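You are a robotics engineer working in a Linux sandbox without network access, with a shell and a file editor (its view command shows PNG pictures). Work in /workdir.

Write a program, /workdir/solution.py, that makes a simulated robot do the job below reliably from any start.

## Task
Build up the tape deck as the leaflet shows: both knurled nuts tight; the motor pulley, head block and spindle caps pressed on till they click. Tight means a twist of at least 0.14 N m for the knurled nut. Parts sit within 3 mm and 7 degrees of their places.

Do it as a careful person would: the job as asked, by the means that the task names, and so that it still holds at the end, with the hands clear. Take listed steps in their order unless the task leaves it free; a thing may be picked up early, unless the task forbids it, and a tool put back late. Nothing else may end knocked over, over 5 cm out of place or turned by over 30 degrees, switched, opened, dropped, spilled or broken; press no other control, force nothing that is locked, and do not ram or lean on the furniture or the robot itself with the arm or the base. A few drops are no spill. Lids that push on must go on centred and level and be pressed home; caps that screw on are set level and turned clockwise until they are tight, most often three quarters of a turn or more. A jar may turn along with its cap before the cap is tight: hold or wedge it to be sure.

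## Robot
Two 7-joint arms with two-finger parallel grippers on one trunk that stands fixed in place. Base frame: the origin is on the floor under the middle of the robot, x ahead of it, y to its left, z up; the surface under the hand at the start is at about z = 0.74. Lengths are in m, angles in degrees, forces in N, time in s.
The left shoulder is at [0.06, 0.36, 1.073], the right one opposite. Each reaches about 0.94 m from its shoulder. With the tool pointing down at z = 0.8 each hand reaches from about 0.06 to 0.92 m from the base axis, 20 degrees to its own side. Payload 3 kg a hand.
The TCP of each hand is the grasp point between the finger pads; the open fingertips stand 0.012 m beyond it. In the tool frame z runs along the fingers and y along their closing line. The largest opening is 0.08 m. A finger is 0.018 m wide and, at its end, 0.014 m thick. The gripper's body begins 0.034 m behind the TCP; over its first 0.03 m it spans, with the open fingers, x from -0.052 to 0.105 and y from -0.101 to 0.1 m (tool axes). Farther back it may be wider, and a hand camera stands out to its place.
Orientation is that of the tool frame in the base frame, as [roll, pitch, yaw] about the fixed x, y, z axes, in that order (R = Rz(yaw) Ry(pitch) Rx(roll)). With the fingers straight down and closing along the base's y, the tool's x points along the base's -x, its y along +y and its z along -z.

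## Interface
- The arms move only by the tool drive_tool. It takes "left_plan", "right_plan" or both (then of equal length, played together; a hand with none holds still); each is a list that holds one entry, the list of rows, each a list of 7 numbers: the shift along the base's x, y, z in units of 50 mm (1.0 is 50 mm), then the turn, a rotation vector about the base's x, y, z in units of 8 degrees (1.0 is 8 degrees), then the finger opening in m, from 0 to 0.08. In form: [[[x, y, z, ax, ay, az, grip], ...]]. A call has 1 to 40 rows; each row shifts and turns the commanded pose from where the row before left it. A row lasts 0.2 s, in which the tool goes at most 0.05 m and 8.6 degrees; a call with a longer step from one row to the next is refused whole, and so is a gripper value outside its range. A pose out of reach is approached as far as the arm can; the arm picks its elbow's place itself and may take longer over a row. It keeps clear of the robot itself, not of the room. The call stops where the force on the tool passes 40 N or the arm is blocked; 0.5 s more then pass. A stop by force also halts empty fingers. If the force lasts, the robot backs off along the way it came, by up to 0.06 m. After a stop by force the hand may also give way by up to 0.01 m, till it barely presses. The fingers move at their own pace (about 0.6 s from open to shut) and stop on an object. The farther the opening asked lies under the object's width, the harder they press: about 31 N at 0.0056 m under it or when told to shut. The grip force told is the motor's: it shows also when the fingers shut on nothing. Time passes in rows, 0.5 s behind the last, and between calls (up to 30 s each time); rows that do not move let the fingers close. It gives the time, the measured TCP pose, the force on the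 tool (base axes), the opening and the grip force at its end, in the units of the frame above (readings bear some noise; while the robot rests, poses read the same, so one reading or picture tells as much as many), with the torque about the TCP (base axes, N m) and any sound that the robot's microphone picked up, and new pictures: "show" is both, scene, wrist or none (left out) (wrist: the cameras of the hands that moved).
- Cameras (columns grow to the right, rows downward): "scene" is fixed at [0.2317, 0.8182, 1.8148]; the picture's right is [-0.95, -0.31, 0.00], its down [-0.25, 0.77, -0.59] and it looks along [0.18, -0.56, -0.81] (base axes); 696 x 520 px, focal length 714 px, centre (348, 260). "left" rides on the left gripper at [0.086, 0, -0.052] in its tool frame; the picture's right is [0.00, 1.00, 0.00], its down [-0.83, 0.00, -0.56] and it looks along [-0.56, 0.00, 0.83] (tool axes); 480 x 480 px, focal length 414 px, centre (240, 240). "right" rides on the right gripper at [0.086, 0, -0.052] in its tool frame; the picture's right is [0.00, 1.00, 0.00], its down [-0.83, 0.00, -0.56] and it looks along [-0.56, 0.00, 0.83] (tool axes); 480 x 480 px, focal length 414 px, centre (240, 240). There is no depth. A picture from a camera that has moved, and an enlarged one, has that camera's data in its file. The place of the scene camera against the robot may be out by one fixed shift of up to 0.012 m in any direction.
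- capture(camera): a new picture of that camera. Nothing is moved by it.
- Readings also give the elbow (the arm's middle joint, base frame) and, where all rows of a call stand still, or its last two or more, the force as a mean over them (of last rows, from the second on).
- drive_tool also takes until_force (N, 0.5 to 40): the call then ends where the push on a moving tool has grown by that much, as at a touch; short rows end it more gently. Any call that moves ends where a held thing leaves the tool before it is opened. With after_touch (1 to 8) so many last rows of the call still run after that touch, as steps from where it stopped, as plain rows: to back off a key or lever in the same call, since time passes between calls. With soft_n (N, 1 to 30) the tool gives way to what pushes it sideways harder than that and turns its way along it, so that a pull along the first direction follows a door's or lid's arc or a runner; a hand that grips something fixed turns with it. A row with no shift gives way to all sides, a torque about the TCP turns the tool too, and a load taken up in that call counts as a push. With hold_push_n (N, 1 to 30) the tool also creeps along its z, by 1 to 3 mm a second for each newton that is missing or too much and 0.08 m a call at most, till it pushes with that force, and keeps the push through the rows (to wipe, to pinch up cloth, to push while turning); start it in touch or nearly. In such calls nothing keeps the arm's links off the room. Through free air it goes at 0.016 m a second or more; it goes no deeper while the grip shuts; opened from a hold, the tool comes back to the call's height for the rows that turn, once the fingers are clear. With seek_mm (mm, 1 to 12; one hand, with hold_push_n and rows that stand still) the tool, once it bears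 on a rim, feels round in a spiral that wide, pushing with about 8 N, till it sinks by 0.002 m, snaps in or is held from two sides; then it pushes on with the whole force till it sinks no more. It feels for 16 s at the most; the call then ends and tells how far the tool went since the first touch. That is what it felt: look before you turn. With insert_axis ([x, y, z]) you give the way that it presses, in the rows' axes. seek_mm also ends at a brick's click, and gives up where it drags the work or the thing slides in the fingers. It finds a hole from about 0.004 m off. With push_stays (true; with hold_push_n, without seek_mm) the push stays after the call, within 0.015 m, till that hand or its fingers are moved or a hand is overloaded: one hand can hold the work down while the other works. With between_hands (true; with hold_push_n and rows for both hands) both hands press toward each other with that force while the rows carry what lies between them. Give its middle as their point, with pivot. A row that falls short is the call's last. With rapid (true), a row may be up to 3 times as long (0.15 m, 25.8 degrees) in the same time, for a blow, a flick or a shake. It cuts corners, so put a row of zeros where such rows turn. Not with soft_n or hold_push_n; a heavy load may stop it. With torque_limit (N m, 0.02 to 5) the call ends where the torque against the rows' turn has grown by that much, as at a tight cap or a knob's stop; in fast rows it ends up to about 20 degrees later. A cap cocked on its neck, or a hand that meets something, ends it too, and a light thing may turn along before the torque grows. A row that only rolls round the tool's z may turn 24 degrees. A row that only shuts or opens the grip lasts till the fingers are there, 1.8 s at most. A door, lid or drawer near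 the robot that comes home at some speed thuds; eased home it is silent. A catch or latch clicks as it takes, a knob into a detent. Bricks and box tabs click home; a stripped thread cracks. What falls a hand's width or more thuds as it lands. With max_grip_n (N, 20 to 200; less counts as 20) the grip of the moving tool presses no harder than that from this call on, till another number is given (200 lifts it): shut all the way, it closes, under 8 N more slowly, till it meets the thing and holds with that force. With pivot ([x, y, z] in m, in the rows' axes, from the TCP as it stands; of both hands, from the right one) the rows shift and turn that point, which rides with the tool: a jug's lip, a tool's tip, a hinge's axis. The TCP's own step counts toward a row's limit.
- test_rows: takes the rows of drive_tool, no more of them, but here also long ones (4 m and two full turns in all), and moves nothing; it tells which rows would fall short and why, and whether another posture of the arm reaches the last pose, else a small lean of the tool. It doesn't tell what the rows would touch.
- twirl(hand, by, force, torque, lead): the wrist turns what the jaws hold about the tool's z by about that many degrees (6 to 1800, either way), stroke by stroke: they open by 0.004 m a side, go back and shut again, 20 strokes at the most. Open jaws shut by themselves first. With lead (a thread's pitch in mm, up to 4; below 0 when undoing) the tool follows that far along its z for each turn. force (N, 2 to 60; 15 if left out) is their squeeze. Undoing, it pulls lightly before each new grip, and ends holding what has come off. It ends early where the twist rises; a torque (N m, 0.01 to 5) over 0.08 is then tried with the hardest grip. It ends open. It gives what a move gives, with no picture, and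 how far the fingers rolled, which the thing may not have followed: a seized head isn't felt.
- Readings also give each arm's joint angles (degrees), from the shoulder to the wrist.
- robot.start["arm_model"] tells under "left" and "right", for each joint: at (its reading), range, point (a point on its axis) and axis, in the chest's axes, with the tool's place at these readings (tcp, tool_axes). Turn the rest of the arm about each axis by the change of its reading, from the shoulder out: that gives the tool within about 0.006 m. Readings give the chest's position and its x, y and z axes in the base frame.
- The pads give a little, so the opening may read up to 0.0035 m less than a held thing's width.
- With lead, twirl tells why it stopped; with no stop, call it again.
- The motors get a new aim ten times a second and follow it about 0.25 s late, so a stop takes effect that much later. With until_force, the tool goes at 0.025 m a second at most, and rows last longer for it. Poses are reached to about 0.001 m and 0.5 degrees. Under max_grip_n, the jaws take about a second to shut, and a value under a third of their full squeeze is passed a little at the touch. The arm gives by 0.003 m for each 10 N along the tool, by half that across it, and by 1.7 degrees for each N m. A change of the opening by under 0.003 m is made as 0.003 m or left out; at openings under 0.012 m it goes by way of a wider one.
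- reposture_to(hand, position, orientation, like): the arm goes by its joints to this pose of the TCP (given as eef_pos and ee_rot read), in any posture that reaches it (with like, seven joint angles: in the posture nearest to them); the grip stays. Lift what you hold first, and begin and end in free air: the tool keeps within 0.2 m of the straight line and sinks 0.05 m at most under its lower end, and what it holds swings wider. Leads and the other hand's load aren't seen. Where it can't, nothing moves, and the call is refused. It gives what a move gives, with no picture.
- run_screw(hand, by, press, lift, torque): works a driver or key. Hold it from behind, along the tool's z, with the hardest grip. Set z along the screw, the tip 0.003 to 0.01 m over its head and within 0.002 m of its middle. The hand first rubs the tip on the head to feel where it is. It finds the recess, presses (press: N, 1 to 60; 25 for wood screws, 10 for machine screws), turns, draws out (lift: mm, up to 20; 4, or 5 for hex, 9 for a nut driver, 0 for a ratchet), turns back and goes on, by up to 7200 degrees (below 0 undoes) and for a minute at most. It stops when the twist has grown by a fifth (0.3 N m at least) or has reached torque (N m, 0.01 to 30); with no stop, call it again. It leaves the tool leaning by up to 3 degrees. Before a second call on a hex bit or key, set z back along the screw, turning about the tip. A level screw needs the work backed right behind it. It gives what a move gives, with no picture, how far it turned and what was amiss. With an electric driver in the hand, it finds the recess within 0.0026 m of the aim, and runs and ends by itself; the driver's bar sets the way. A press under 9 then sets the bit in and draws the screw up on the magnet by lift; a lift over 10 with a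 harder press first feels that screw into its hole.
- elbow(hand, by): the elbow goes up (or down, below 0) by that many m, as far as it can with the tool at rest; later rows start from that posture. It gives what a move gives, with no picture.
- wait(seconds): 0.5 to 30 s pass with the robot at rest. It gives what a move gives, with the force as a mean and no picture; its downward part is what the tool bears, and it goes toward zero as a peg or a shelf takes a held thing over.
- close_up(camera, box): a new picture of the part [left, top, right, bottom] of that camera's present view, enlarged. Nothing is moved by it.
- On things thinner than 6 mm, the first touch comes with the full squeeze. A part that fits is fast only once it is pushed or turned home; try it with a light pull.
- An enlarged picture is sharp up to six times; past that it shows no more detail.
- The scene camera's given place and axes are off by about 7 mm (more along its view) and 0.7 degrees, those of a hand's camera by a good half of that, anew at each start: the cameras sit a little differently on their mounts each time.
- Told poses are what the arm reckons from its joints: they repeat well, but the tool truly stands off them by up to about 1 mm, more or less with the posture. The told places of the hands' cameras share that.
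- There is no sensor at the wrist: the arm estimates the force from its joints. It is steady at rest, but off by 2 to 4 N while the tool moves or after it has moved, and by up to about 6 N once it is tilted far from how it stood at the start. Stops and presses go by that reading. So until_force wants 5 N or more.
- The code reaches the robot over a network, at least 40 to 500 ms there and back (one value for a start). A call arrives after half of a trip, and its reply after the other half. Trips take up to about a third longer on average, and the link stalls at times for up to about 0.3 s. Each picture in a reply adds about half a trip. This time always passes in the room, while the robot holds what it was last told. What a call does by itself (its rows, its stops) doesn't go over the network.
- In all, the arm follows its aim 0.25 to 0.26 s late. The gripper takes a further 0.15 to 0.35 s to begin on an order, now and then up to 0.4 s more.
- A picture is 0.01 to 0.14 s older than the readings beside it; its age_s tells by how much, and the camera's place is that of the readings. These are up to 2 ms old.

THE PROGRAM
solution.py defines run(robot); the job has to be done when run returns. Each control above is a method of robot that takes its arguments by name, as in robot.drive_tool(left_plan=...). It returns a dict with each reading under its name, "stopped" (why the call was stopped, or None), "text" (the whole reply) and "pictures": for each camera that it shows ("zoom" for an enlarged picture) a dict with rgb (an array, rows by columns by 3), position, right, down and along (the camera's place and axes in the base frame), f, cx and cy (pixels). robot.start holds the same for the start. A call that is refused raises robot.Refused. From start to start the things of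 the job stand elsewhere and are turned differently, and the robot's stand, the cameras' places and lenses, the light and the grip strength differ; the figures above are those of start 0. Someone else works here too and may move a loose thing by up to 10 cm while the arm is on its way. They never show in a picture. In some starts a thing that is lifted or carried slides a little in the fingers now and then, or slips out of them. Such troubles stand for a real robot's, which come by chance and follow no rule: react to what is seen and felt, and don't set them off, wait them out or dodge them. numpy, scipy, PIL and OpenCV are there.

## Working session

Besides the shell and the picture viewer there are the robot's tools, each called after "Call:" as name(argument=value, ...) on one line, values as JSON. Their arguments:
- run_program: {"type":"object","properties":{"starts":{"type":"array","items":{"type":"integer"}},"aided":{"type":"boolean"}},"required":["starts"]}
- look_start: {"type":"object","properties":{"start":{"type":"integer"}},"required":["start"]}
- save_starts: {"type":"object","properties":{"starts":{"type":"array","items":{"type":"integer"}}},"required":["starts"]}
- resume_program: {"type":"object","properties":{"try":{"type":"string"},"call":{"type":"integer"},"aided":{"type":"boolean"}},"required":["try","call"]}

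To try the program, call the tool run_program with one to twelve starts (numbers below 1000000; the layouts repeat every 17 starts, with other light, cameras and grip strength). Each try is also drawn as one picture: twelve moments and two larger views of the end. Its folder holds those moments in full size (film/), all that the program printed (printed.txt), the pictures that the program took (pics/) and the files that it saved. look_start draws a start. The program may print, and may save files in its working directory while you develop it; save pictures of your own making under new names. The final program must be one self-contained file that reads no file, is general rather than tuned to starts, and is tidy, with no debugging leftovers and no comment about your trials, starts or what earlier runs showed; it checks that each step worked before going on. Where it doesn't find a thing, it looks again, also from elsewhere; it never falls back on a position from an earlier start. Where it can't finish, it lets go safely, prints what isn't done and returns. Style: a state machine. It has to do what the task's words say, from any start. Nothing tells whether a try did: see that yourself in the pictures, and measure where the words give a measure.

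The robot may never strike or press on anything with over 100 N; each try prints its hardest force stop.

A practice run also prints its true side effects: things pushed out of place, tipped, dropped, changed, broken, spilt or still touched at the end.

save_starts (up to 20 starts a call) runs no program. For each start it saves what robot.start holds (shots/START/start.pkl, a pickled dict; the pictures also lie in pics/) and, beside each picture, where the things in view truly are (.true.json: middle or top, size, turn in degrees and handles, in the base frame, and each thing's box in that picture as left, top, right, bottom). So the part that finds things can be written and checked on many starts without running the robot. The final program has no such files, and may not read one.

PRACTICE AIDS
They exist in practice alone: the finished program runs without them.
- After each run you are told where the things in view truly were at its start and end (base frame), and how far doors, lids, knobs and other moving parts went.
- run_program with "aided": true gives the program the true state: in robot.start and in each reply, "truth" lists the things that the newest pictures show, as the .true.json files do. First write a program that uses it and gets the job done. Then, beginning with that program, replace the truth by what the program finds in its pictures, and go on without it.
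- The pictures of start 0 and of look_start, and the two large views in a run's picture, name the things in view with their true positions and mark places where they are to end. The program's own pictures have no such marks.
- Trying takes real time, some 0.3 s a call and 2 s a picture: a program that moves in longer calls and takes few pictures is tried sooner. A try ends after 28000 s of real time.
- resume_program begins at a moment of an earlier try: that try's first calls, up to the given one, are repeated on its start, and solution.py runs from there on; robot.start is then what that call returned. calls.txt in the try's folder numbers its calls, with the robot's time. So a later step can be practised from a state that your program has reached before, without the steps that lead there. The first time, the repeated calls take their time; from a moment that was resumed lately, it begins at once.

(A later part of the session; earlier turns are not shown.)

```bash
cd /workdir && cat src/d_fit.py src/e_search.py
```

```text
# ---------------------------------------------------------------- fitting shapes to pictures

EDGE_CONTRAST = 0.035
BLACK_LEVEL = 24
MOUNT_FREEDOM = np.r_[3 * MM, 3 * MM, 6 * MM, np.full(3, 0.5 * DEG)]


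@dataclass(eq=False)
class Mount:
    """How a hand's camera truly sits, against where it is told to sit."""
    error: np.ndarray = field(default_factory=frame)


class View:
    """One picture, with the pose of its camera and of the fingers in front of it."""

    def __init__(self, picture, mount, opening):
        self.rgb = np.ascontiguousarray(picture["rgb"])
        self.f, self.middle = picture["f"], np.array([picture["cx"], picture["cy"]]) - 0.5
        u, _, vt = np.linalg.svd(np.c_[picture["right"], picture["down"], picture["along"]])
        self.told = frame(u @ vt, picture["position"])
        self.mount, self.opening = mount, opening
        self._levels = {}

    @property
    def pose(self):
        return self.told @ self.mount.error

    @property
    def tool(self):
        return self.told @ invert(CAMERA)

    @property
    def eye(self):
        return self.pose[:3, 3]

    def taken_from(self, tool):
        """The same picture, had the tool stood there."""
        view = copy(self)
        view.told = tool @ CAMERA
        return view

    def project(self, points):
        """Pixels and depths of points in the base frame."""
        local = apply(invert(self.pose), points)
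        depth = np.maximum(local[..., 2], 1e-3)
        return self.middle + self.f * local[..., :2] / depth[..., None], depth

    def on_level(self, pixels, height):
        """Where the rays through these pixels meet a level plane."""
        flat = (np.asarray(pixels, float) - self.middle) / self.f
        rays = np.concatenate([flat, np.ones_like(flat[..., :1])], -1) @ self.pose[:3, :3].T
        return self.eye + rays * (height - self.eye[2]) / rays[..., 2:]

    def inside(self, pixels, border=0.0):
        size = np.array(self.rgb.shape[1::-1]) - 1
        return ((pixels >= border) & (pixels <= size - border)).all(-1)

    def finger_blockers(self):
        return [(FINGER_SHADE, pose) for pose in finger_poses(self.tool, self.opening)]

    def open_to(self, points, blockers=(), fingers=True):
        """Which points are hidden neither by the fingers nor by the blockers, (shape, pose)."""
        shown = np.ones(len(points), bool)
        for shape, pose in [*blockers, *(self.finger_blockers() if fingers else ())]:
            local = invert(pose)
            shown &= ~shape.hides(apply(local, points), apply(local, self.eye))
        return shown

    def mask(self, blockers=()):
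        """255 for the pixels that the fingers and the blockers leave free."""
        mask = np.full(self.rgb.shape[:2], 255, np.uint8)
        for shape, pose in [*blockers, *self.finger_blockers()]:
            for corners in shape.hulls:
                pixels = self.project(apply(pose, corners))[0].clip(-2e4, 2e4)
                cv2.fillConvexPoly(mask, cv2.convexHull(pixels.astype(np.int32)), 0)
        return mask

    def level(self, blur):
        """The picture, blurred by about so many pixels."""
        key = int(round(2 * np.log2(max(blur, 0.7))))
        if key not in self._levels:
            self._levels[key] = cv2.GaussianBlur(self.rgb, (0, 0), 2 ** (key / 2))
        return self._levels[key]

    def forget(self):
        self._levels = {}


def sample(image, pixels):
    return cv2.remap(image, pixels.astype(np.float32), None, cv2.INTER_LINEAR,
                     borderMode=cv2.BORDER_REPLICATE).astype(np.float32)


@dataclass
class Trace:
    """A shape's outline in one view."""
    points: np.ndarray      # in the base frame
    pixels: np.ndarray
    normals: np.ndarray     # across the outline, in the picture
    across: np.ndarray      # the same direction in the base frame
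    lengths: np.ndarray     # of outline that each point stands for, in m
    scale: np.ndarray       # m per pixel


def trace(shape, pose, view, blockers=(), fingers=True, border=2.0):
    points, tangents, lengths = shape.outline(apply(invert(pose), view.eye))
    points, tangents = apply(pose, points), tangents @ pose[:3, :3].T
    pixels, depth = view.project(points)
    across = np.cross(tangents, unit(points - view.eye))
    foreshortening = np.linalg.norm(across, axis=1)
    keep = view.inside(pixels, border) & (foreshortening > 0.15) & (depth > 0.02)
    keep[keep] = view.open_to(points[keep], blockers, fingers)
    across = unit(across[keep])
    flat = across @ view.pose[:3, :2]
    size = np.linalg.norm(flat, axis=1)
    return Trace(points[keep], pixels[keep], flat / size[:, None], across,
                 (lengths * foreshortening)[keep], depth[keep] * size / view.f)


def edges_near(view, line, reach):
    """The three clearest picture edges across each point of a trace: offsets in m, strengths."""
    scale = float(np.median(line.scale))
    step = max(0.6, reach / scale / 9)
    count = max(4, int(np.ceil(reach / scale / step))) + 2
    steps = np.arange(-count, count + 1) * step
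    image = view.level(0.8 * step)
    pixels = line.pixels[:, None] + steps[:, None] * line.normals[:, None]
    along = line.normals[:, None, ::-1] * (1, -1) * max(1.3 * step, min(4.0, 0.25 * MM / scale))
    before, middle, after = (sample(image, pixels + k * along) for k in (-1, 0, 1))
    profile = (before + middle + after) / 3
    rise, brightness = profile[:, 2:] - profile[:, :-2], profile[:, 2:-2] + BLACK_LEVEL
    slope = np.linalg.norm(rise, axis=2)
    left, centre, right = slope[:, :-2], slope[:, 1:-1], slope[:, 2:]
    contrast = np.linalg.norm(rise[:, 1:-1] / brightness, axis=2)
    sideways = np.linalg.norm((after - before)[:, 2:-2] / brightness, axis=2) * step / np.linalg.norm(along[0])
    strength = contrast ** 2 / (contrast ** 2 + EDGE_CONTRAST ** 2 + 4 * sideways ** 2)
    strength *= (centre > left) & (centre >= right) & view.inside(pixels[:, 2:-2])
    offsets = steps[2:-2] + step * 0.5 * (right - left) / np.maximum(2 * centre - left - right, 1e-6)
    best = np.argsort(-strength * (1 + contrast), axis=1)[:, :3]
    strength = np.take_along_axis(strength, best, 1)
    offsets = np.take_along_axis(offsets, best, 1) * (strength > 0)
    return offsets * line.scale[:, None], strength


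@dataclass
class Fit:
    pose: np.ndarray
    support: float          # share of the outline that lies on picture edges
    length: float           # of the outline in view, in m
    shifts: np.ndarray      # by which each view would have the thing elsewhere

    @property
    def evidence(self):
        return (self.support - 0.4) * self.length


def refine(shape, pose, views, reaches, freedom, blockers=(), fingers=True, slack=0.5 * MM,
           pivot=(0, 0, 0), mounts=()):
    """Draws a pose onto the picture edges, searching ever less far (reaches, in m).

    freedom is how far the pose may be off along and about each base axis, turning about
    the pivot; slack is how far the views may disagree with each other. The given camera mounts
    are corrected as well.
    """
    to_shape = frame(None, -np.array(pivot))
    pose = start = pose @ invert(to_shape)
    count = len(views)
    shifts = np.zeros((count, 3))
    first_mount = 6 + 3 * count
    stiffness = np.diag(np.r_[np.asarray(freedom, float), np.full(3 * count, slack),
                              np.tile(MOUNT_FREEDOM, len(mounts))] ** -2.0)
    support = length = 0.0
    for reach in reaches:
        rows = []
        for i, view in enumerate(views):
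            line = trace(shape, shifted(pose, shifts[i]) @ to_shape, view, blockers, fingers)
            if len(line.points) < 4:
                continue
            slopes = np.zeros((len(line.points), len(stiffness)))
            slopes[:, :3] = slopes[:, 6 + 3 * i:9 + 3 * i] = line.across
            slopes[:, 3:6] = np.cross(line.points - pose[:3, 3] - shifts[i], line.across)
            sight = line.points.mean(0) - view.eye
            size_doubt = sight * (0.15 * line.scale[0] + 0.03 * MM) / np.linalg.norm(line.points.std(0))
            stiffness[6 + 3 * i:9 + 3 * i, 6 + 3 * i:9 + 3 * i] = np.linalg.inv(
                slack ** 2 * np.eye(3) + np.outer(size_doubt, size_doubt))
            if view.mount in mounts:
                column = first_mount + 6 * mounts.index(view.mount)
                slopes[:, column:column + 6] = -np.c_[
                    line.across @ view.told[:3, :3],
                    np.cross(line.points - view.eye, line.across) @ view.told[:3, :3]]
            rows.append((slopes, *edges_near(view, line, reach), line.lengths,
                         np.hypot(0.45 * line.scale, 0.1 * MM)))
        if not rows:
            return Fit(pose @ to_shape, 0.0, 0.0, shifts)
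        slopes, offsets, strength, lengths, noise = (np.concatenate(part) for part in zip(*rows))
        so_far = np.concatenate([twist_between(start, pose), shifts.ravel(),
                                 *(twist_between(frame(), mount.error) for mount in mounts)])
        step = np.zeros(len(so_far))
        for width in reach * np.geomspace(0.6, 0.15, 6):
            blur = np.maximum(noise, width)[:, None]
            match = strength * np.exp(-0.5 * ((offsets - (slopes @ step)[:, None]) / blur) ** 2)
            match /= match.sum(1, keepdims=True) + 0.15
            weights = match.sum(1) * lengths / (4 * MM) / blur[:, 0] ** 2
            aims = (match * offsets).sum(1) / np.maximum(match.sum(1), 1e-9)
            step = np.linalg.solve(slopes.T @ (weights[:, None] * slopes) + stiffness,
                                   slopes.T @ (weights * aims) - stiffness @ so_far)
        pose, shifts = nudged(pose, step[:6]), shifts + step[6:first_mount].reshape(-1, 3)
        for mount, twist in zip(mounts, step[first_mount:].reshape(-1, 6)):
            mount.error = nudged(mount.error, twist)
        misses = (offsets - (slopes @ step)[:, None]) / (2 * noise[:, None])
        length = float(lengths.sum())
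        support = float((strength * np.exp(-0.5 * misses ** 2)).max(1) @ lengths) / length
    return Fit(pose @ to_shape, support, length, shifts)


# ---------------------------------------------------------------- searching pictures

DIRECTIONS = 12


class Grid:
    """Square cells over a piece of a level plane."""

    def __init__(self, low, high, cell):
        self.low, self.cell = np.array(low[:2], float), cell
        self.size = tuple(np.round((np.array(high[:2]) - self.low) / cell).astype(int) + 1)

    def index(self, points):
        return np.rint((np.asarray(points)[..., :2] - self.low) / self.cell).astype(int)

    def place(self, index):
        return self.low + np.asarray(index) * self.cell

    def points(self, height):
        x, y = (low + self.cell * np.arange(count) for low, count in zip(self.low, self.size))
        return np.stack(np.broadcast_arrays(x[:, None], y[None, :], height), -1)


def laid_flat(view, grid, height, blockers=()):
    """The view's logarithm laid on a level plane, and which cells it shows."""
    pixels, depth = view.project(grid.points(height))
    blur = 0.5 * grid.cell * view.f / float(np.median(depth))
    return (np.log(sample(view.level(blur), pixels) + BLACK_LEVEL),
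            (sample(view.mask(blockers), pixels) > 250) & view.inside(pixels, 1))


def edge_maps(flat, contrast, tolerance):
    """For each direction, how clear an edge across it lies within tolerance cells of each cell."""
    dx, dy = (cv2.Sobel(flat, cv2.CV_32F, k, 1 - k, scale=0.25) for k in (0, 1))
    xx, xy, yy = (dx * dx).sum(2), (dx * dy).sum(2), (dy * dy).sum(2)
    power = xx + yy
    cosine, sine = (xx - yy) / (power + 1e-9), 2 * xy / (power + 1e-9)
    strength = power / (power + contrast ** 2)
    maps = []
    for angle in np.arange(DIRECTIONS) * 2 * np.pi / DIRECTIONS:
        agreement = np.maximum(cosine * np.cos(angle) + sine * np.sin(angle), 0).astype(np.float32)
        maps.append(cv2.dilate(strength * agreement ** 3, np.ones((2 * tolerance + 1,) * 2)))
    return np.array(maps)


def direction_of(tangents):
    """The number of the edge map for each of these level tangents."""
    across = np.arctan2(tangents[..., 0], -tangents[..., 1])
    return np.rint(across / np.pi * DIRECTIONS).astype(int) % DIRECTIONS


def peaks(values, count, apart):
    """The cells of the highest local peaks."""
    values = values.astype(np.float32)
    cells = np.argwhere(values >= cv2.dilate(values, np.ones((2 * apart + 1,) * 2)))
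    return [tuple(cell) for cell in cells[np.argsort(-values[tuple(cells.T)])[:count]]]


def find_figures(views, area, height, strokes, yaws, count):
    """The likeliest poses of a level figure of strokes, (start, end, weight), at that height."""
    points, tangents, weights = (np.array(column) for column in zip(*(
        (start + s * (end - start), end - start, weight) for start, end, weight in strokes
        for s in spread(0, 1, 15 * MM / np.linalg.norm(end - start)))))
    size = np.linalg.norm(points, axis=1).max()
    grid = Grid(area[0] - size, area[1] + size, 3 * MM)
    maps = np.zeros((DIRECTIONS, *grid.size), np.float32)
    for view in views:
        flat, shown = laid_flat(view, grid, height)
        maps = np.maximum(maps, edge_maps(flat, 0.15, 1) * shown)
    maps -= maps.mean(0)
    border = int(size / grid.cell)
    rows, columns = np.array(grid.size) - 2 * border - 2
    best, best_yaw = np.full((rows, columns), -np.inf), np.zeros((rows, columns))
    for yaw in yaws:
        rotation = turn(yaw * Z)
        cells = np.rint((points @ rotation.T)[:, :2] / grid.cell).astype(int) + border + 1
        score = sum(weight * maps[k, i:i + rows, j:j + columns] for weight, k, (i, j)
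                    in zip(weights.astype(np.float32), direction_of(tangents @ rotation.T), cells))
        best_yaw[score > best] = yaw
        best = np.maximum(best, score)
    return [frame(turn(best_yaw[cell] * Z), (*grid.place(np.add(cell, border + 1)), height))
            for cell in peaks(best, count, 8)]


def find_rectangles(views, area, top, half_sides, count):
    """The likeliest poses of a thing with a rectangular top; each also turned half round."""
    corners = np.array([(1, 1, 0), (-1, 1, 0), (-1, -1, 0), (1, -1, 0)]) * (*half_sides, 0) * MM
    strokes = [(start, end, 1) for start, end in zip(corners, np.roll(corners, 1, 0))]
    return [pose @ frame(turn(yaw * Z)) for pose in find_figures(
        views, area, top, strokes, np.arange(-90, 90, 1.5) * DEG, count) for yaw in (0, np.pi)]


def colour_fit(rgb, ranges):
    """How well these picture values lie within the ranges of a colour, from 0 to 1."""
    red, green, blue = np.moveaxis(np.log(rgb + 12), -1, 0)
    values = np.stack([red - green, green - blue, rgb.mean(-1)], -1)
    outside = np.maximum(np.maximum(ranges[..., 0] - values, values - ranges[..., 1]), 0)
    return np.exp(-0.5 * ((outside / (0.06, 0.08, 22)) ** 2).sum(-1))


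def colour_match(shape, pose, view, blockers=(), fingers=True):
    """The sum of colour fits over the skin in view, and the number of points."""
    points, colours = shape.surface(apply(invert(pose), view.eye))
    points = apply(pose, points)
    pixels = view.project(points)[0]
    shown = view.inside(pixels) & view.open_to(points, blockers, fingers)
    if not shown.any():
        return 0.0, 0
    ranges = np.array([COLOURS[colour] for colour in colours[shown]])
    return colour_fit(sample(view.level(1), pixels[None, shown])[0], ranges).sum(), shown.sum()


def busy_spots(views, grid, height, blockers, count):
    """Places on a level plane where edges of several directions meet."""
    total, seen = np.zeros(grid.size, np.float32), np.zeros(grid.size, np.float32)
    for view in views:
        flat, shown = laid_flat(view, grid, height, blockers)
        shown = cv2.erode(shown.astype(np.uint8), np.ones((5, 5)))
        dx, dy = (cv2.Sobel(flat, cv2.CV_32F, k, 1 - k, scale=0.25) for k in (0, 1))
        xx, xy, yy = (dx * dx).sum(2), (dx * dy).sum(2), (dy * dy).sum(2)
        xx, xy, yy = (cv2.GaussianBlur(shown * part / (xx + yy + 0.2 ** 2), (0, 0), 6 * MM / grid.cell)
                      for part in (xx, xy, yy))
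        total += shown * (xx + yy - np.hypot(xx - yy, 2 * xy))
        seen += shown
    busy = cv2.GaussianBlur(total / np.maximum(seen, 1), (0, 0), 2)
    return [grid.place(cell) for cell in peaks(busy, count, int(9 * MM / grid.cell)) if busy[cell] > 0.04]


@cache
def attitudes(kind):
    """The ways that a kind may lie: rotations, and how high its middle then is."""
    def turned(tips, count):
        return [turn(yaw * Z) @ turn(np.array(tip) * DEG)
                for tip in tips for yaw in np.arange(count) * 2 * np.pi / count]

    if not kind.round:
        rotations = turned([0 * X, 90 * X, -90 * X, 180 * X, 90 * Y, -90 * Y], 24) + turned(
            [27 * X, -27 * X, 27 * Y, -27 * Y], 18)
    elif kind.reversible:
        rotations = turned([0 * X], 1) + turned([35 * X, 60 * X], 10) + turned([90 * X], 24)[:12]
    else:
        rotations = (turned([0 * X, 180 * X], 1) + turned([28 * X, 58 * X, 120 * X, 148 * X], 12)
                     + turned([90 * X], 24))
    rotations = np.array(rotations)
    return rotations, -((kind.points - kind.middle) @ rotations[:, 2].T).min(0)


@cache
def aspect(kind, polar, azimuth):
    """A fixed number of outline and skin points, about the middle, as seen from that way (degrees)."""
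    eye = kind.middle + 0.3 * turn(azimuth * DEG * Z) @ turn(polar * DEG * Y) @ Z
    points, tangents, lengths = kind.shape.outline(eye)
    lengths = lengths * np.linalg.norm(np.cross(tangents, unit(eye - points)), axis=1)
    chosen = np.searchsorted(np.cumsum(lengths), spread(0, lengths.sum(), lengths.sum() / 48))
    skin, colours = kind.shape.surface(eye)
    some = np.linspace(0, len(skin) - 1, 16).astype(int)
    names = list(COLOURS)
    return (np.r_[points[chosen], skin[some]] - kind.middle, tangents[chosen],
            [names.index(colour) for colour in colours[some]], lengths.sum())


def worth(support, colour):
    """What a mm of outline counts for, when so much of edges and colours agrees."""
    return support * (0.35 + 0.65 * colour) - 0.27


class Patch:
    """The views of the surroundings of a spot, laid flat, to try parts in all attitudes there."""

    def __init__(self, views, spot, radius, ground, blockers):
        self.spot, self.ground, self.level = np.array(spot[:2]), ground, ground + 10 * MM
        self.grid = Grid(self.spot - radius - 65 * MM, self.spot + radius + 65 * MM, MM)
        self.reach = int(radius / MM)
        self.views, self.windows = views, []
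        ranges = np.array(list(COLOURS.values()), np.float32)[:, None, None]
        for view in views:
            flat, shown = laid_flat(view, self.grid, self.level, blockers)
            colours = colour_fit(np.exp(flat[::2, ::2]) - BLACK_LEVEL, ranges).repeat(2, 1).repeat(2, 2)
            maps = np.r_[np.where(shown, edge_maps(flat, 0.14, 1), 0.35),
                         np.where(shown, colours[:, :flat.shape[0], :flat.shape[1]], 0.6)]
            self.windows.append(np.lib.stride_tricks.sliding_window_view(
                (255 * maps).astype(np.uint8), (2 * self.reach + 1,) * 2, (1, 2)))

    def guesses(self, kind, count):
        """The best (worth, pose) for a kind of part, each in another attitude."""
        rotations, heights = attitudes(kind)
        middles = np.c_[np.tile(self.spot, (len(heights), 1)), self.ground + heights]
        total = 0.0
        for view, windows in zip(self.views, self.windows):
            sight = np.einsum("hji,hj->hi", rotations, unit(view.eye - middles))
            polar = np.rint(np.arccos(sight[:, 2].clip(-1, 1)) / (10 * DEG)).astype(int) * 10
            azimuth = np.arctan2(sight[:, 1], sight[:, 0])
            spin = Rotation.from_rotvec((azimuth * kind.round)[:, None] * Z).as_matrix()
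            azimuth = np.rint(azimuth / (20 * DEG)).astype(int) * 20 * (not kind.round)
            points, tangents, colours, lengths = (
                np.array(column) for column in zip(*map(partial(aspect, kind), polar, azimuth)))
            to_base = (rotations @ spin).transpose(0, 2, 1)
            rays, tangents = points @ to_base + middles[:, None] - view.eye, tangents @ to_base
            rays = rays / rays[..., 2:]
            tangents = tangents - rays[:, :tangents.shape[1]] * tangents[..., 2:]
            cells = self.grid.index(view.eye + rays * (self.level - view.eye[2])) - self.reach
            cells = cells.clip(0, windows.shape[1] - 1)
            found = windows[np.c_[direction_of(tangents), DIRECTIONS + colours], cells[..., 0], cells[..., 1]]
            support, colour = (part.sum(1, dtype=np.uint16) / np.float32(255 * part.shape[1])
                               for part in np.split(found, [tangents.shape[1]], 1))
            total = total + worth(support, colour) * np.sqrt(lengths)[:, None, None]
        best = total.reshape(len(total), -1).max(1) / len(self.views)
        guesses = []
        for i in np.argsort(-best)[:count]:
            offset = (np.array(np.unravel_index(total[i].argmax(), total[i].shape)) - self.reach) * MM
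            guesses.append((best[i], frame(rotations[i], middles[i] + (*offset, 0) - rotations[i] @ kind.middle)))
        return guesses


@dataclass(eq=False)
class Sighting:
    kind: Kind
    pose: np.ndarray
    support: float = 0.0
    colour: float = 0.0
    length: float = 0.0     # of its outline in one view
    spare: bool = False     # better sightings make up the number of such parts

    @property
    def middle(self):
        return apply(self.pose, self.kind.middle)

    @property
    def worth(self):
        return worth(self.support, self.colour) * np.sqrt(self.length)

    @property
    def tilt(self):
        return float(self.kind.tilt(self.pose[2, 2]))

    def covers(self, spot):
        return np.linalg.norm(self.middle[:2] - spot[:2]) < self.kind.radius + 4 * MM

    def overlaps(self, other):
        return (PLATE not in (self.kind, other.kind) and
                np.linalg.norm(self.middle - other.middle) < 0.6 * (self.kind.radius + other.kind.radius))


def examine(kind, pose, views, blockers, freedom, reaches=(3, 2, 1.3, 0.9)):
    """Fits a part to the views, turning it about its middle, and judges the result."""
    fit = refine(kind.shape, pose, views, np.array(reaches) * MM, freedom, blockers,
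                 slack=0.6 * MM, pivot=kind.middle)
    matched, count = np.sum([colour_match(kind.shape, shifted(fit.pose, shift), view, blockers)
                             for view, shift in zip(views, fit.shifts)], 0)
    return Sighting(kind, fit.pose, fit.support, matched / max(count, 1), fit.length / len(views))


def views_of(place, views, blockers, count):
    """The nearest views that show the place and what is close around it."""
    around = place + 9 * MM * np.r_[np.eye(3), -np.eye(3)[:2]]
    shown = [(view.inside(view.project(around)[0], 4) & view.open_to(around, blockers)).mean() for view in views]
    order = sorted(range(len(views)), key=lambda i: (-shown[i], np.linalg.norm(views[i].eye - place)))
    return [views[i] for i in order[:count] if shown[i] >= max(0.4, max(shown) - 0.3)]


def recognise(kinds, views, spot, radius, ground, blockers, tries):
    """Sightings of these kinds around a spot, the best first."""
    views = views_of(np.r_[spot[:2], ground + 8 * MM], views, blockers, 3)
    if not views:
        return []
    patch = Patch(views, spot, radius, ground, blockers)
    guesses = sorted(((score, kind, pose) for kind in kinds for score, pose in patch.guesses(kind, tries[1])),
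                     key=lambda guess: -guess[0])
    freedom = np.r_[np.full(3, 4 * MM), np.full(3, 12 * DEG)]
    sightings = [examine(kind, pose, views, blockers, freedom)
                 for score, kind, pose in guesses[:tries[0]] if score > 0.02]
    return sorted(sightings, key=lambda sighting: -sighting.worth)
```

```bash
cd /workdir && cat src/f_space.py src/g_arm.py
```

```text
# ---------------------------------------------------------------- room for the hand

TIP_ROOM, BODY_ROOM = 1.3 * MM, 4 * MM


def face_points(low, high, step):
    """Points all over the faces of a box, given in mm."""
    axes = [np.linspace(a, b, int(np.ceil((b - a) / step)) + 1) for a, b in zip(low, high)]
    points = np.stack(np.meshgrid(*axes), -1).reshape(-1, 3)
    return points[((points == low) | (points == high)).any(1)] * MM


@lru_cache(64)
def finger_points(opening):
    """Points on both fingers, which taper toward their tips, in the tool frame."""
    points = face_points((-9, 0, -33), (9, 14.5, 12), 3)
    points[:, 0] *= np.interp(points[:, 2], (-20 * MM, 0), (1.2, 1))
    points[:, 1] *= np.interp(points[:, 2], (-20 * MM, 12 * MM), (1.83, 1))
    return np.vstack([apply(pose, points) for pose in finger_poses(frame(), opening)])


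BODY_POINTS = np.vstack([
    face_points((-21, -102, -100), (21, 102, -34), 9), face_points((-52, -16, -84), (-30, 16, -49), 9),
    face_points((66, -16, -78), (106, 16, -39), 9),
    [(45 * MM * np.cos(angle), 45 * MM * np.sin(angle), z * MM)
     for angle in spread(0, 2 * np.pi, 0.2) for z in (-107, -120, -135, -150)]])


class Space:
    """Level by level, how far the nearest thing is. All things are taken to reach down to the table,
    so a pose that is free can be reached from straight above."""

    def __init__(self, things, table, grid):
        self.grid = grid
        self.heights = np.full(grid.size, table, np.float32)
        hulls = [apply(pose, corners) for shape, pose in things for corners in shape.hulls]
        for corners in sorted(hulls, key=lambda corners: corners[:, 2].max()):
            cells = np.rint(16 * (corners[:, :2] - grid.low) / grid.cell).astype(np.int32)[:, ::-1]
            top = table + np.rint((corners[:, 2].max() - table) / MM) * MM
            cv2.fillConvexPoly(self.heights, cv2.convexHull(cells.copy()), max(top, table), shift=4)
        self.levels = np.unique(self.heights)
        self.gaps = np.full((len(self.levels) + 1, *grid.size), 255, np.uint8)
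        for gaps, level in zip(self.gaps, self.levels):
            cells = cv2.distanceTransform((self.heights < level).astype(np.uint8), cv2.DIST_L2, 5)
            gaps[:] = np.minimum(4 * cells, 255)

    def cells(self, points):
        cells = self.grid.index(points).clip(0, np.array(self.grid.size) - 1)
        return cells[..., 0], cells[..., 1]

    def height(self, points):
        return self.heights[self.cells(points)]

    def gap(self, points):
        """The level distance from each point to the nearest thing that reaches its height."""
        return self.gaps[np.searchsorted(self.levels, points[..., 2]), *self.cells(points)] * (self.grid.cell / 4)

    def room(self, tools, points, below):
        """For each tool pose, the least gap around its points, which also keep that far above things."""
        tools = np.asarray(tools)
        return np.concatenate([
            self.gap(points @ some[:, :3, :3].transpose(0, 2, 1) + some[:, None, :3, 3] - below * Z).min(1)
            for some in np.array_split(tools, len(tools) // 200 + 1)])

    def body_room(self, tools):
        return self.room(tools, BODY_POINTS, BODY_ROOM) - BODY_ROOM

    def finger_room(self, tools, opening):
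        return self.room(tools, finger_points(opening), TIP_ROOM)

    def best_openings(self, tools, width, gaps):
        """For each tool pose about a part: the best opening, and how far the hand may then stray."""
        tools = np.asarray(tools)
        leeway = np.minimum(self.body_room(tools), self.finger_room(tools, width) * 2)
        free = leeway > 0
        choices = np.zeros((len(gaps), len(tools)))
        for choice, gap in zip(choices, gaps if free.any() else ()):
            choice[free] = np.minimum(self.finger_room(tools[free], width + 2 * gap), gap)
        return width + 2 * np.array(gaps)[choices.argmax(0)], np.minimum(leeway, choices.max(0))
# ---------------------------------------------------------------- the arms

DOWN = np.diag([-1.0, 1.0, -1.0])
OPEN = 0.08
TRAVEL_PACE, NEAR_PACE, TOUCH_PACE = 40 * MM, 15 * MM, 2.5 * MM    # for each row
TOUCH_FORCE = 7
TRAVEL_HEIGHTS = TABLE + np.array([0.13, 0.17, 0.22, 0.29, 0.37])


class Setback(Exception):
    """A step did not work out as planned."""


class Surprise(Setback):
    """Something is not where it was thought to be."""


def tool_rotation(yaw, lean=0.0):
    """Fingers down, turned by yaw; a positive lean lifts the camera."""
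    return turn(yaw * Z) @ turn(lean * Y) @ DOWN


def split_rotation(rotation):
    """A tool rotation as a level rotation vector that tips it, and its yaw before that."""
    tip = turn_between(-Z, rotation[:, 2])
    return turn_vector(tip), yaw_of(tip.T @ rotation @ DOWN)


def raised(pose, height):
    return shifted(pose, max(height - pose[2, 3], 0) * Z)


def leg(start, end, pace, extra_turns=0):
    """Poses, one a row, on the straight way from start to end, easing in and out."""
    (tip0, yaw0), (tip1, yaw1) = split_rotation(start[:3, :3]), split_rotation(end[:3, :3])
    swing = wrap(yaw1 - yaw0) + 2 * np.pi * extra_turns
    shift = end[:3, 3] - start[:3, 3]
    angle = np.hypot(swing, np.linalg.norm(tip1 - tip0))
    count = int(np.ceil(max(np.linalg.norm(shift) / pace, angle / (7 * DEG)) - 1e-6))
    steps = np.ones(count) if count < 3 else np.r_[0.5, np.ones(count - 1), 0.5]
    return [frame(turn(tip0 + s * (tip1 - tip0)) @ tool_rotation(yaw0 + s * swing),
                  start[:3, 3] + s * shift) for s in np.cumsum(steps) / max(steps.sum(), 1)]


class Kinematics:
    """An arm's joints, from the model that the robot gives."""

    def __init__(self, model, chest):
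        self.zero = np.radians(model["at"])
        self.low, self.high = np.radians(model["range"]).T + np.outer((1, -1), (6, 5, 6, 1, 6, 6, 8)) * DEG
        self.low[3] = 34 * DEG      # the arm is nearly stretched
        self.axes, self.points = unit(model["axis"]), np.array(model["point"]) + chest
        self.skews = np.array([np.cross(np.eye(3), axis) for axis in self.axes])
        self.tool = frame(Rotation.from_matrix(np.array(model["tool_axes"]).T).as_matrix(),
                          np.array(model["tcp"]) + chest)
        self.shoulder = self.points[0]
        self._postures = {}

    def forward(self, angles):
        """The tool's pose, and the axis and a point of every joint."""
        change = (angles - self.zero)[:, None, None]
        turns = np.eye(3) + np.sin(change) * self.skews + (1 - np.cos(change)) * self.skews @ self.skews
        rotation, place = np.eye(3), np.zeros(3)
        axes, points = np.zeros((7, 3)), np.zeros((7, 3))
        for i in range(7):
            axes[i], points[i] = rotation @ self.axes[i], rotation @ self.points[i] + place
            rotation = rotation @ turns[i]
            place = points[i] - rotation @ self.points[i]
        return frame(rotation, place) @ self.tool, axes, points

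    def solve(self, goal, angles, rounds=25):
        """Joint angles near the given ones for this pose, within their ranges, or None."""
        for attempt in range(rounds):
            pose, axes, points = self.forward(angles)
            miss = np.r_[goal[:3, 3] - pose[:3, 3],
                         0.2 * cv2.Rodrigues(goal[:3, :3] @ pose[:3, :3].T)[0].ravel()]
            if attempt and np.linalg.norm(miss) < 1.5 * MM:
                return angles if ((angles > self.low) & (angles < self.high)).all() else None
            jacobian = np.r_[np.cross(axes, pose[:3, 3] - points).T, 0.2 * axes.T]
            inverse = jacobian.T @ np.linalg.inv(jacobian @ jacobian.T + 2e-4 * np.eye(6))
            rest = np.zeros(7)
            rest[2] = -0.2 * angles[2] * (attempt < rounds // 3)
            step = inverse @ (miss - jacobian @ rest) + rest
            angles = angles + step * min(1, 0.5 / max(np.abs(step).max(), 1e-9))
        return None

    def posture(self, goal):
        """Joint angles for about this pose with the elbow up, or None."""
        key = (*np.rint(goal[:3, 3] / (8 * MM)), *np.rint(goal[:3, :3].ravel() * 20))
        if key not in self._postures:
            offset, home = goal[:3, 3] - self.shoulder, self.tool[:3, 3] - self.shoulder
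            swing = wrap(np.arctan2(offset[1], offset[0]) - np.arctan2(home[1], home[0]))
            roll = split_rotation(goal[:3, :3])[1] - split_rotation(self.tool[:3, :3])[1] - swing
            middle = (self.low[6] + self.high[6]) / 2
            angles = self.zero.copy()
            angles[0] += swing * self.axes[0, 2]
            angles[6] = middle + wrap(angles[6] + roll * self.axes[6, 2] - middle)
            near_enough = np.linalg.norm(offset - 0.1 * goal[:3, 2]) < 0.86
            self._postures[key] = self.solve(goal, angles) if near_enough else None
        return self._postures[key]

    def follow(self, poses, angles):
        """Joint angles along these poses, or None where the arm would fall short."""
        trail = []
        for pose in poses:
            angles = self.solve(pose, angles, rounds=9)
            if angles is None:
                return None
            trail.append(angles)
        return trail

    def clear(self, angles, space):
        """Whether the wrist and the forearm keep off the things."""
        points = self.forward(angles)[2]
        middles = np.array([points[6], points[5], 0.75 * points[5] + 0.25 * points[3]])
        return space.gap(middles - 55 * MM * Z).min() > 55 * MM

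    def strain(self, tool, space):
        """0 where the arm gets down to this pose easily, 1 and more near its limits, else infinite."""
        postures = [self.posture(pose) for pose in (tool, raised(tool, TRAVEL_HEIGHTS[0] + 0.03))]
        if any(angles is None for angles in postures) or not self.clear(postures[0], space):
            return np.inf
        spare = np.minimum(postures - self.low, self.high - postures).min(0)
        return float((np.maximum(1 - spare / (25 * DEG), 0) ** 2).sum())


class Arm:
    """One arm with its hand camera. aim is the pose that it was last told to hold."""

    def __init__(self, robot, hand):
        self.robot, self.hand, self.reply = robot, hand, robot.start
        self.joints = Kinematics(robot.start["arm_model"][hand], np.array(robot.start["chest position"]))
        self.side = 1 if hand == "left" else -1
        self.mount = Mount()
        self.lens = View(robot.start["pictures"][hand], self.mount, OPEN)
        self.aim, self.grip = self.measured, OPEN
        self.load = None        # the width of what the fingers hold
        self.clicked = False

    def read(self, name):
        return self.reply[f"{self.hand}_{name}"]

    @property
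    def measured(self):
        return frame(Rotation.from_euler("xyz", self.read("ee_rot"), degrees=True).as_matrix(),
                     self.read("eef_pos"))

    @property
    def opening(self):
        return self.read("grip_width")

    def distance(self, place):
        return np.linalg.norm((place - self.joints.shoulder)[:2])

    def heading(self, place):
        x, y, _ = place - self.joints.shoulder
        return np.arctan2(y, x)

    # Moving

    def plan(self, poses):
        twists = (twist_between(start, end) for start, end in zip([self.aim, *poses], poses))
        return {f"{self.hand}_plan": [[[*map(float, np.r_[twist[:3] / 0.05, twist[3:] / (8 * DEG)]),
                                        float(self.grip)] for twist in twists]]}

    def take_in(self, reply):
        self.reply = reply
        self.clicked |= any(word in str(reply.get("heard")) for word in ("snap", "click"))
        if reply["stopped"] or reply.get("heard"): note("  reply", self.hand, str(reply["stopped"])[:150], reply.get("heard"), self.measured[:3, 3] * 1e3, self.opening)  #D
        if self.load is not None and self.opening < self.load - 3 * MM:
            self.load, self.aim = None, self.measured
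            raise Surprise("the part has slipped out of the fingers")
        return reply["stopped"]

    def drive(self, poses, **options):
        """Plays one row for each pose. Tells why the robot stopped early, if it did."""
        for first in range(0, len(poses), 40):
            rows = poses[first:first + 40]
            stopped = self.take_in(self.robot.drive_tool(**self.plan(rows), **options))
            self.aim = self.measured if stopped or "hold_push_n" in options else rows[-1]
            if stopped:
                return stopped
        return None

    def move(self, poses):
        stopped = self.drive(poses)
        miss = twist_between(self.aim, self.measured)
        if stopped or np.linalg.norm(miss[:3]) > 8 * MM or np.linalg.norm(miss[3:]) > 4 * DEG:
            self.aim = self.measured
            raise Surprise(f"the {self.hand} arm did not get through: {stopped or 'out of reach'}")

    def go(self, goal, pace=NEAR_PACE):
        self.move(leg(self.aim, goal, pace))

    def lift(self, height):
        """Straight up, the first bit slowly."""
        free = shifted(self.aim, np.clip(height - self.aim[2, 3], 0, 20 * MM) * Z)
        self.move(leg(self.aim, free, 6 * MM) + leg(free, raised(free, height), 30 * MM))

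    def feel_down(self, height, pace=TOUCH_PACE):
        """Straight down to that height or to a touch. Tells how far above the height it ended."""
        start = self.aim
        if self.drive(leg(start, shifted(start, (height - start[2, 3]) * Z), pace), until_force=TOUCH_FORCE):
            self.aim = shifted(start, (self.measured[2, 3] - start[2, 3]) * Z)
        return self.measured[2, 3] - height

    def settle(self, goal):
        """To a near pose, as closely as the arm can."""
        for _ in range(4):
            self.go(goal)
            self.look()
            miss = twist_between(self.aim, goal)
            note("  settle", miss[:3] * 1e3, miss[3:] / DEG)  #D
            if np.linalg.norm(miss[:2]) < 0.5 * MM and np.linalg.norm(miss[3:]) < 0.5 * DEG:
                return

    def set_fingers(self, opening):
        self.grip, self.load = opening, None
        self.drive([self.aim])

    def ways_to(self, goal, space, load):
        """Ways to a pose that keep off the things: up, across and down; the low and short ones first."""
        near = np.linalg.norm((goal - self.aim)[:2, 3]) < 40 * MM
        halfway = (self.heading(self.aim[:3, 3]) + self.heading(goal[:3, 3])) / 2
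        tips = np.vstack([finger_points(self.opening)[::4], load])
        for detour, height in product((False, True), [0] * int(near) + list(TRAVEL_HEIGHTS)):
            start, end = raised(self.aim, height), raised(goal, height)
            via = frame(tool_rotation(halfway), self.joints.shoulder + 0.5 * turn(halfway * Z) @ X)
            via[2, 3] = max(start[2, 3], end[2, 3])
            for turns in product((0, 1, -1), repeat=1 + detour):
                corners = [start, via, end] if detour else [start, end]
                across = [pose for a, b, extra in zip(corners, corners[1:], turns)
                          for pose in leg(a, b, TRAVEL_PACE, extra)]
                lowered = [shifted(pose, -14 * MM * Z) for pose in [start, *across]]
                if min(space.body_room(lowered).min(), space.room(lowered, tips, 0).min()) > 8 * MM:
                    yield leg(self.aim, start, 25 * MM) + across + leg(end, goal, 25 * MM)

    def travel(self, goal, space, load=np.zeros((0, 3))):
        """Moves to a pose above the things. load holds points of what is carried, in the tool frame."""
        angles = np.radians(self.read("joint angles"))
        for foreseen in (True, False):
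            for way in islice(self.ways_to(goal, space, load), None if foreseen else 8):
                trail = self.joints.follow(way, angles)
                if foreseen if trail is None else not all(self.joints.clear(a, space) for a in trail[::2]):
                    continue
                if not way or self.can_play(way):
                    return self.move(way)
        raise Setback(f"the {self.hand} arm finds no way")

    def can_play(self, way):
        rows = way[::-1][::len(way) // 40 + 1][::-1]
        try:
            return not self.robot.test_rows(**self.plan(rows)).get(f"{self.hand} hand would fall short")
        except self.robot.Refused:
            return False

    # Looking

    def view(self, picture):
        """The camera's pose tells the tool's more finely than the readings do."""
        view = View(picture, self.mount, self.opening)
        self.aim = view.tool
        return view

    def close_up(self, box):
        return self.robot.close_up(camera=self.hand, box=[int(v) for v in box])["pictures"]["zoom"]

    def look(self):
        return self.view(self.robot.capture(camera=self.hand)["pictures"][self.hand])

    def look_at(self, place, radius):
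        """An enlarged picture of what is within that radius of a place."""
        pixel, depth = self.lens.taken_from(self.aim).project(place)
        size = self.lens.rgb.shape[0]
        half = int(np.clip(radius * self.lens.f / depth, size / 12, size / 2))
        middle = np.clip(np.rint(pixel), half, size - half)
        return self.view(self.close_up((*(middle - half), *(middle + half))))

    def look_sharply(self):
        """The whole view at twice the sharpness, put together from four enlarged pictures."""
        whole = self.robot.capture(camera=self.hand)["pictures"][self.hand]
        size = whole["rgb"].shape[0]
        half, rgb = size // 2, np.zeros((2 * size, 2 * size, 3), np.uint8)
        for left, top in product((0, half), repeat=2):
            tile = cv2.resize(self.close_up((left, top, left + half, top + half))["rgb"], (size, size))
            rgb[2 * top:2 * top + size, 2 * left:2 * left + size] = match_tones(
                tile, whole["rgb"][top:top + half, left:left + half])
        return self.view({**whole, "rgb": rgb, **{key: 2 * whole[key] for key in ("f", "cx", "cy")}})


def match_tones(tile, reference):
    """The tile with the exposure of the reference picture."""
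    ours, theirs = (cv2.resize(image, (60, 60), interpolation=cv2.INTER_AREA).astype(float)
                    for image in (tile, reference))
    usable = (np.maximum(ours, theirs) < 235) & (ours > 20)
    gain = np.median(theirs[usable] / ours[usable]) if usable.sum() > 50 else 1.0
    return np.clip(tile * gain, 0, 255).astype(np.uint8)
```

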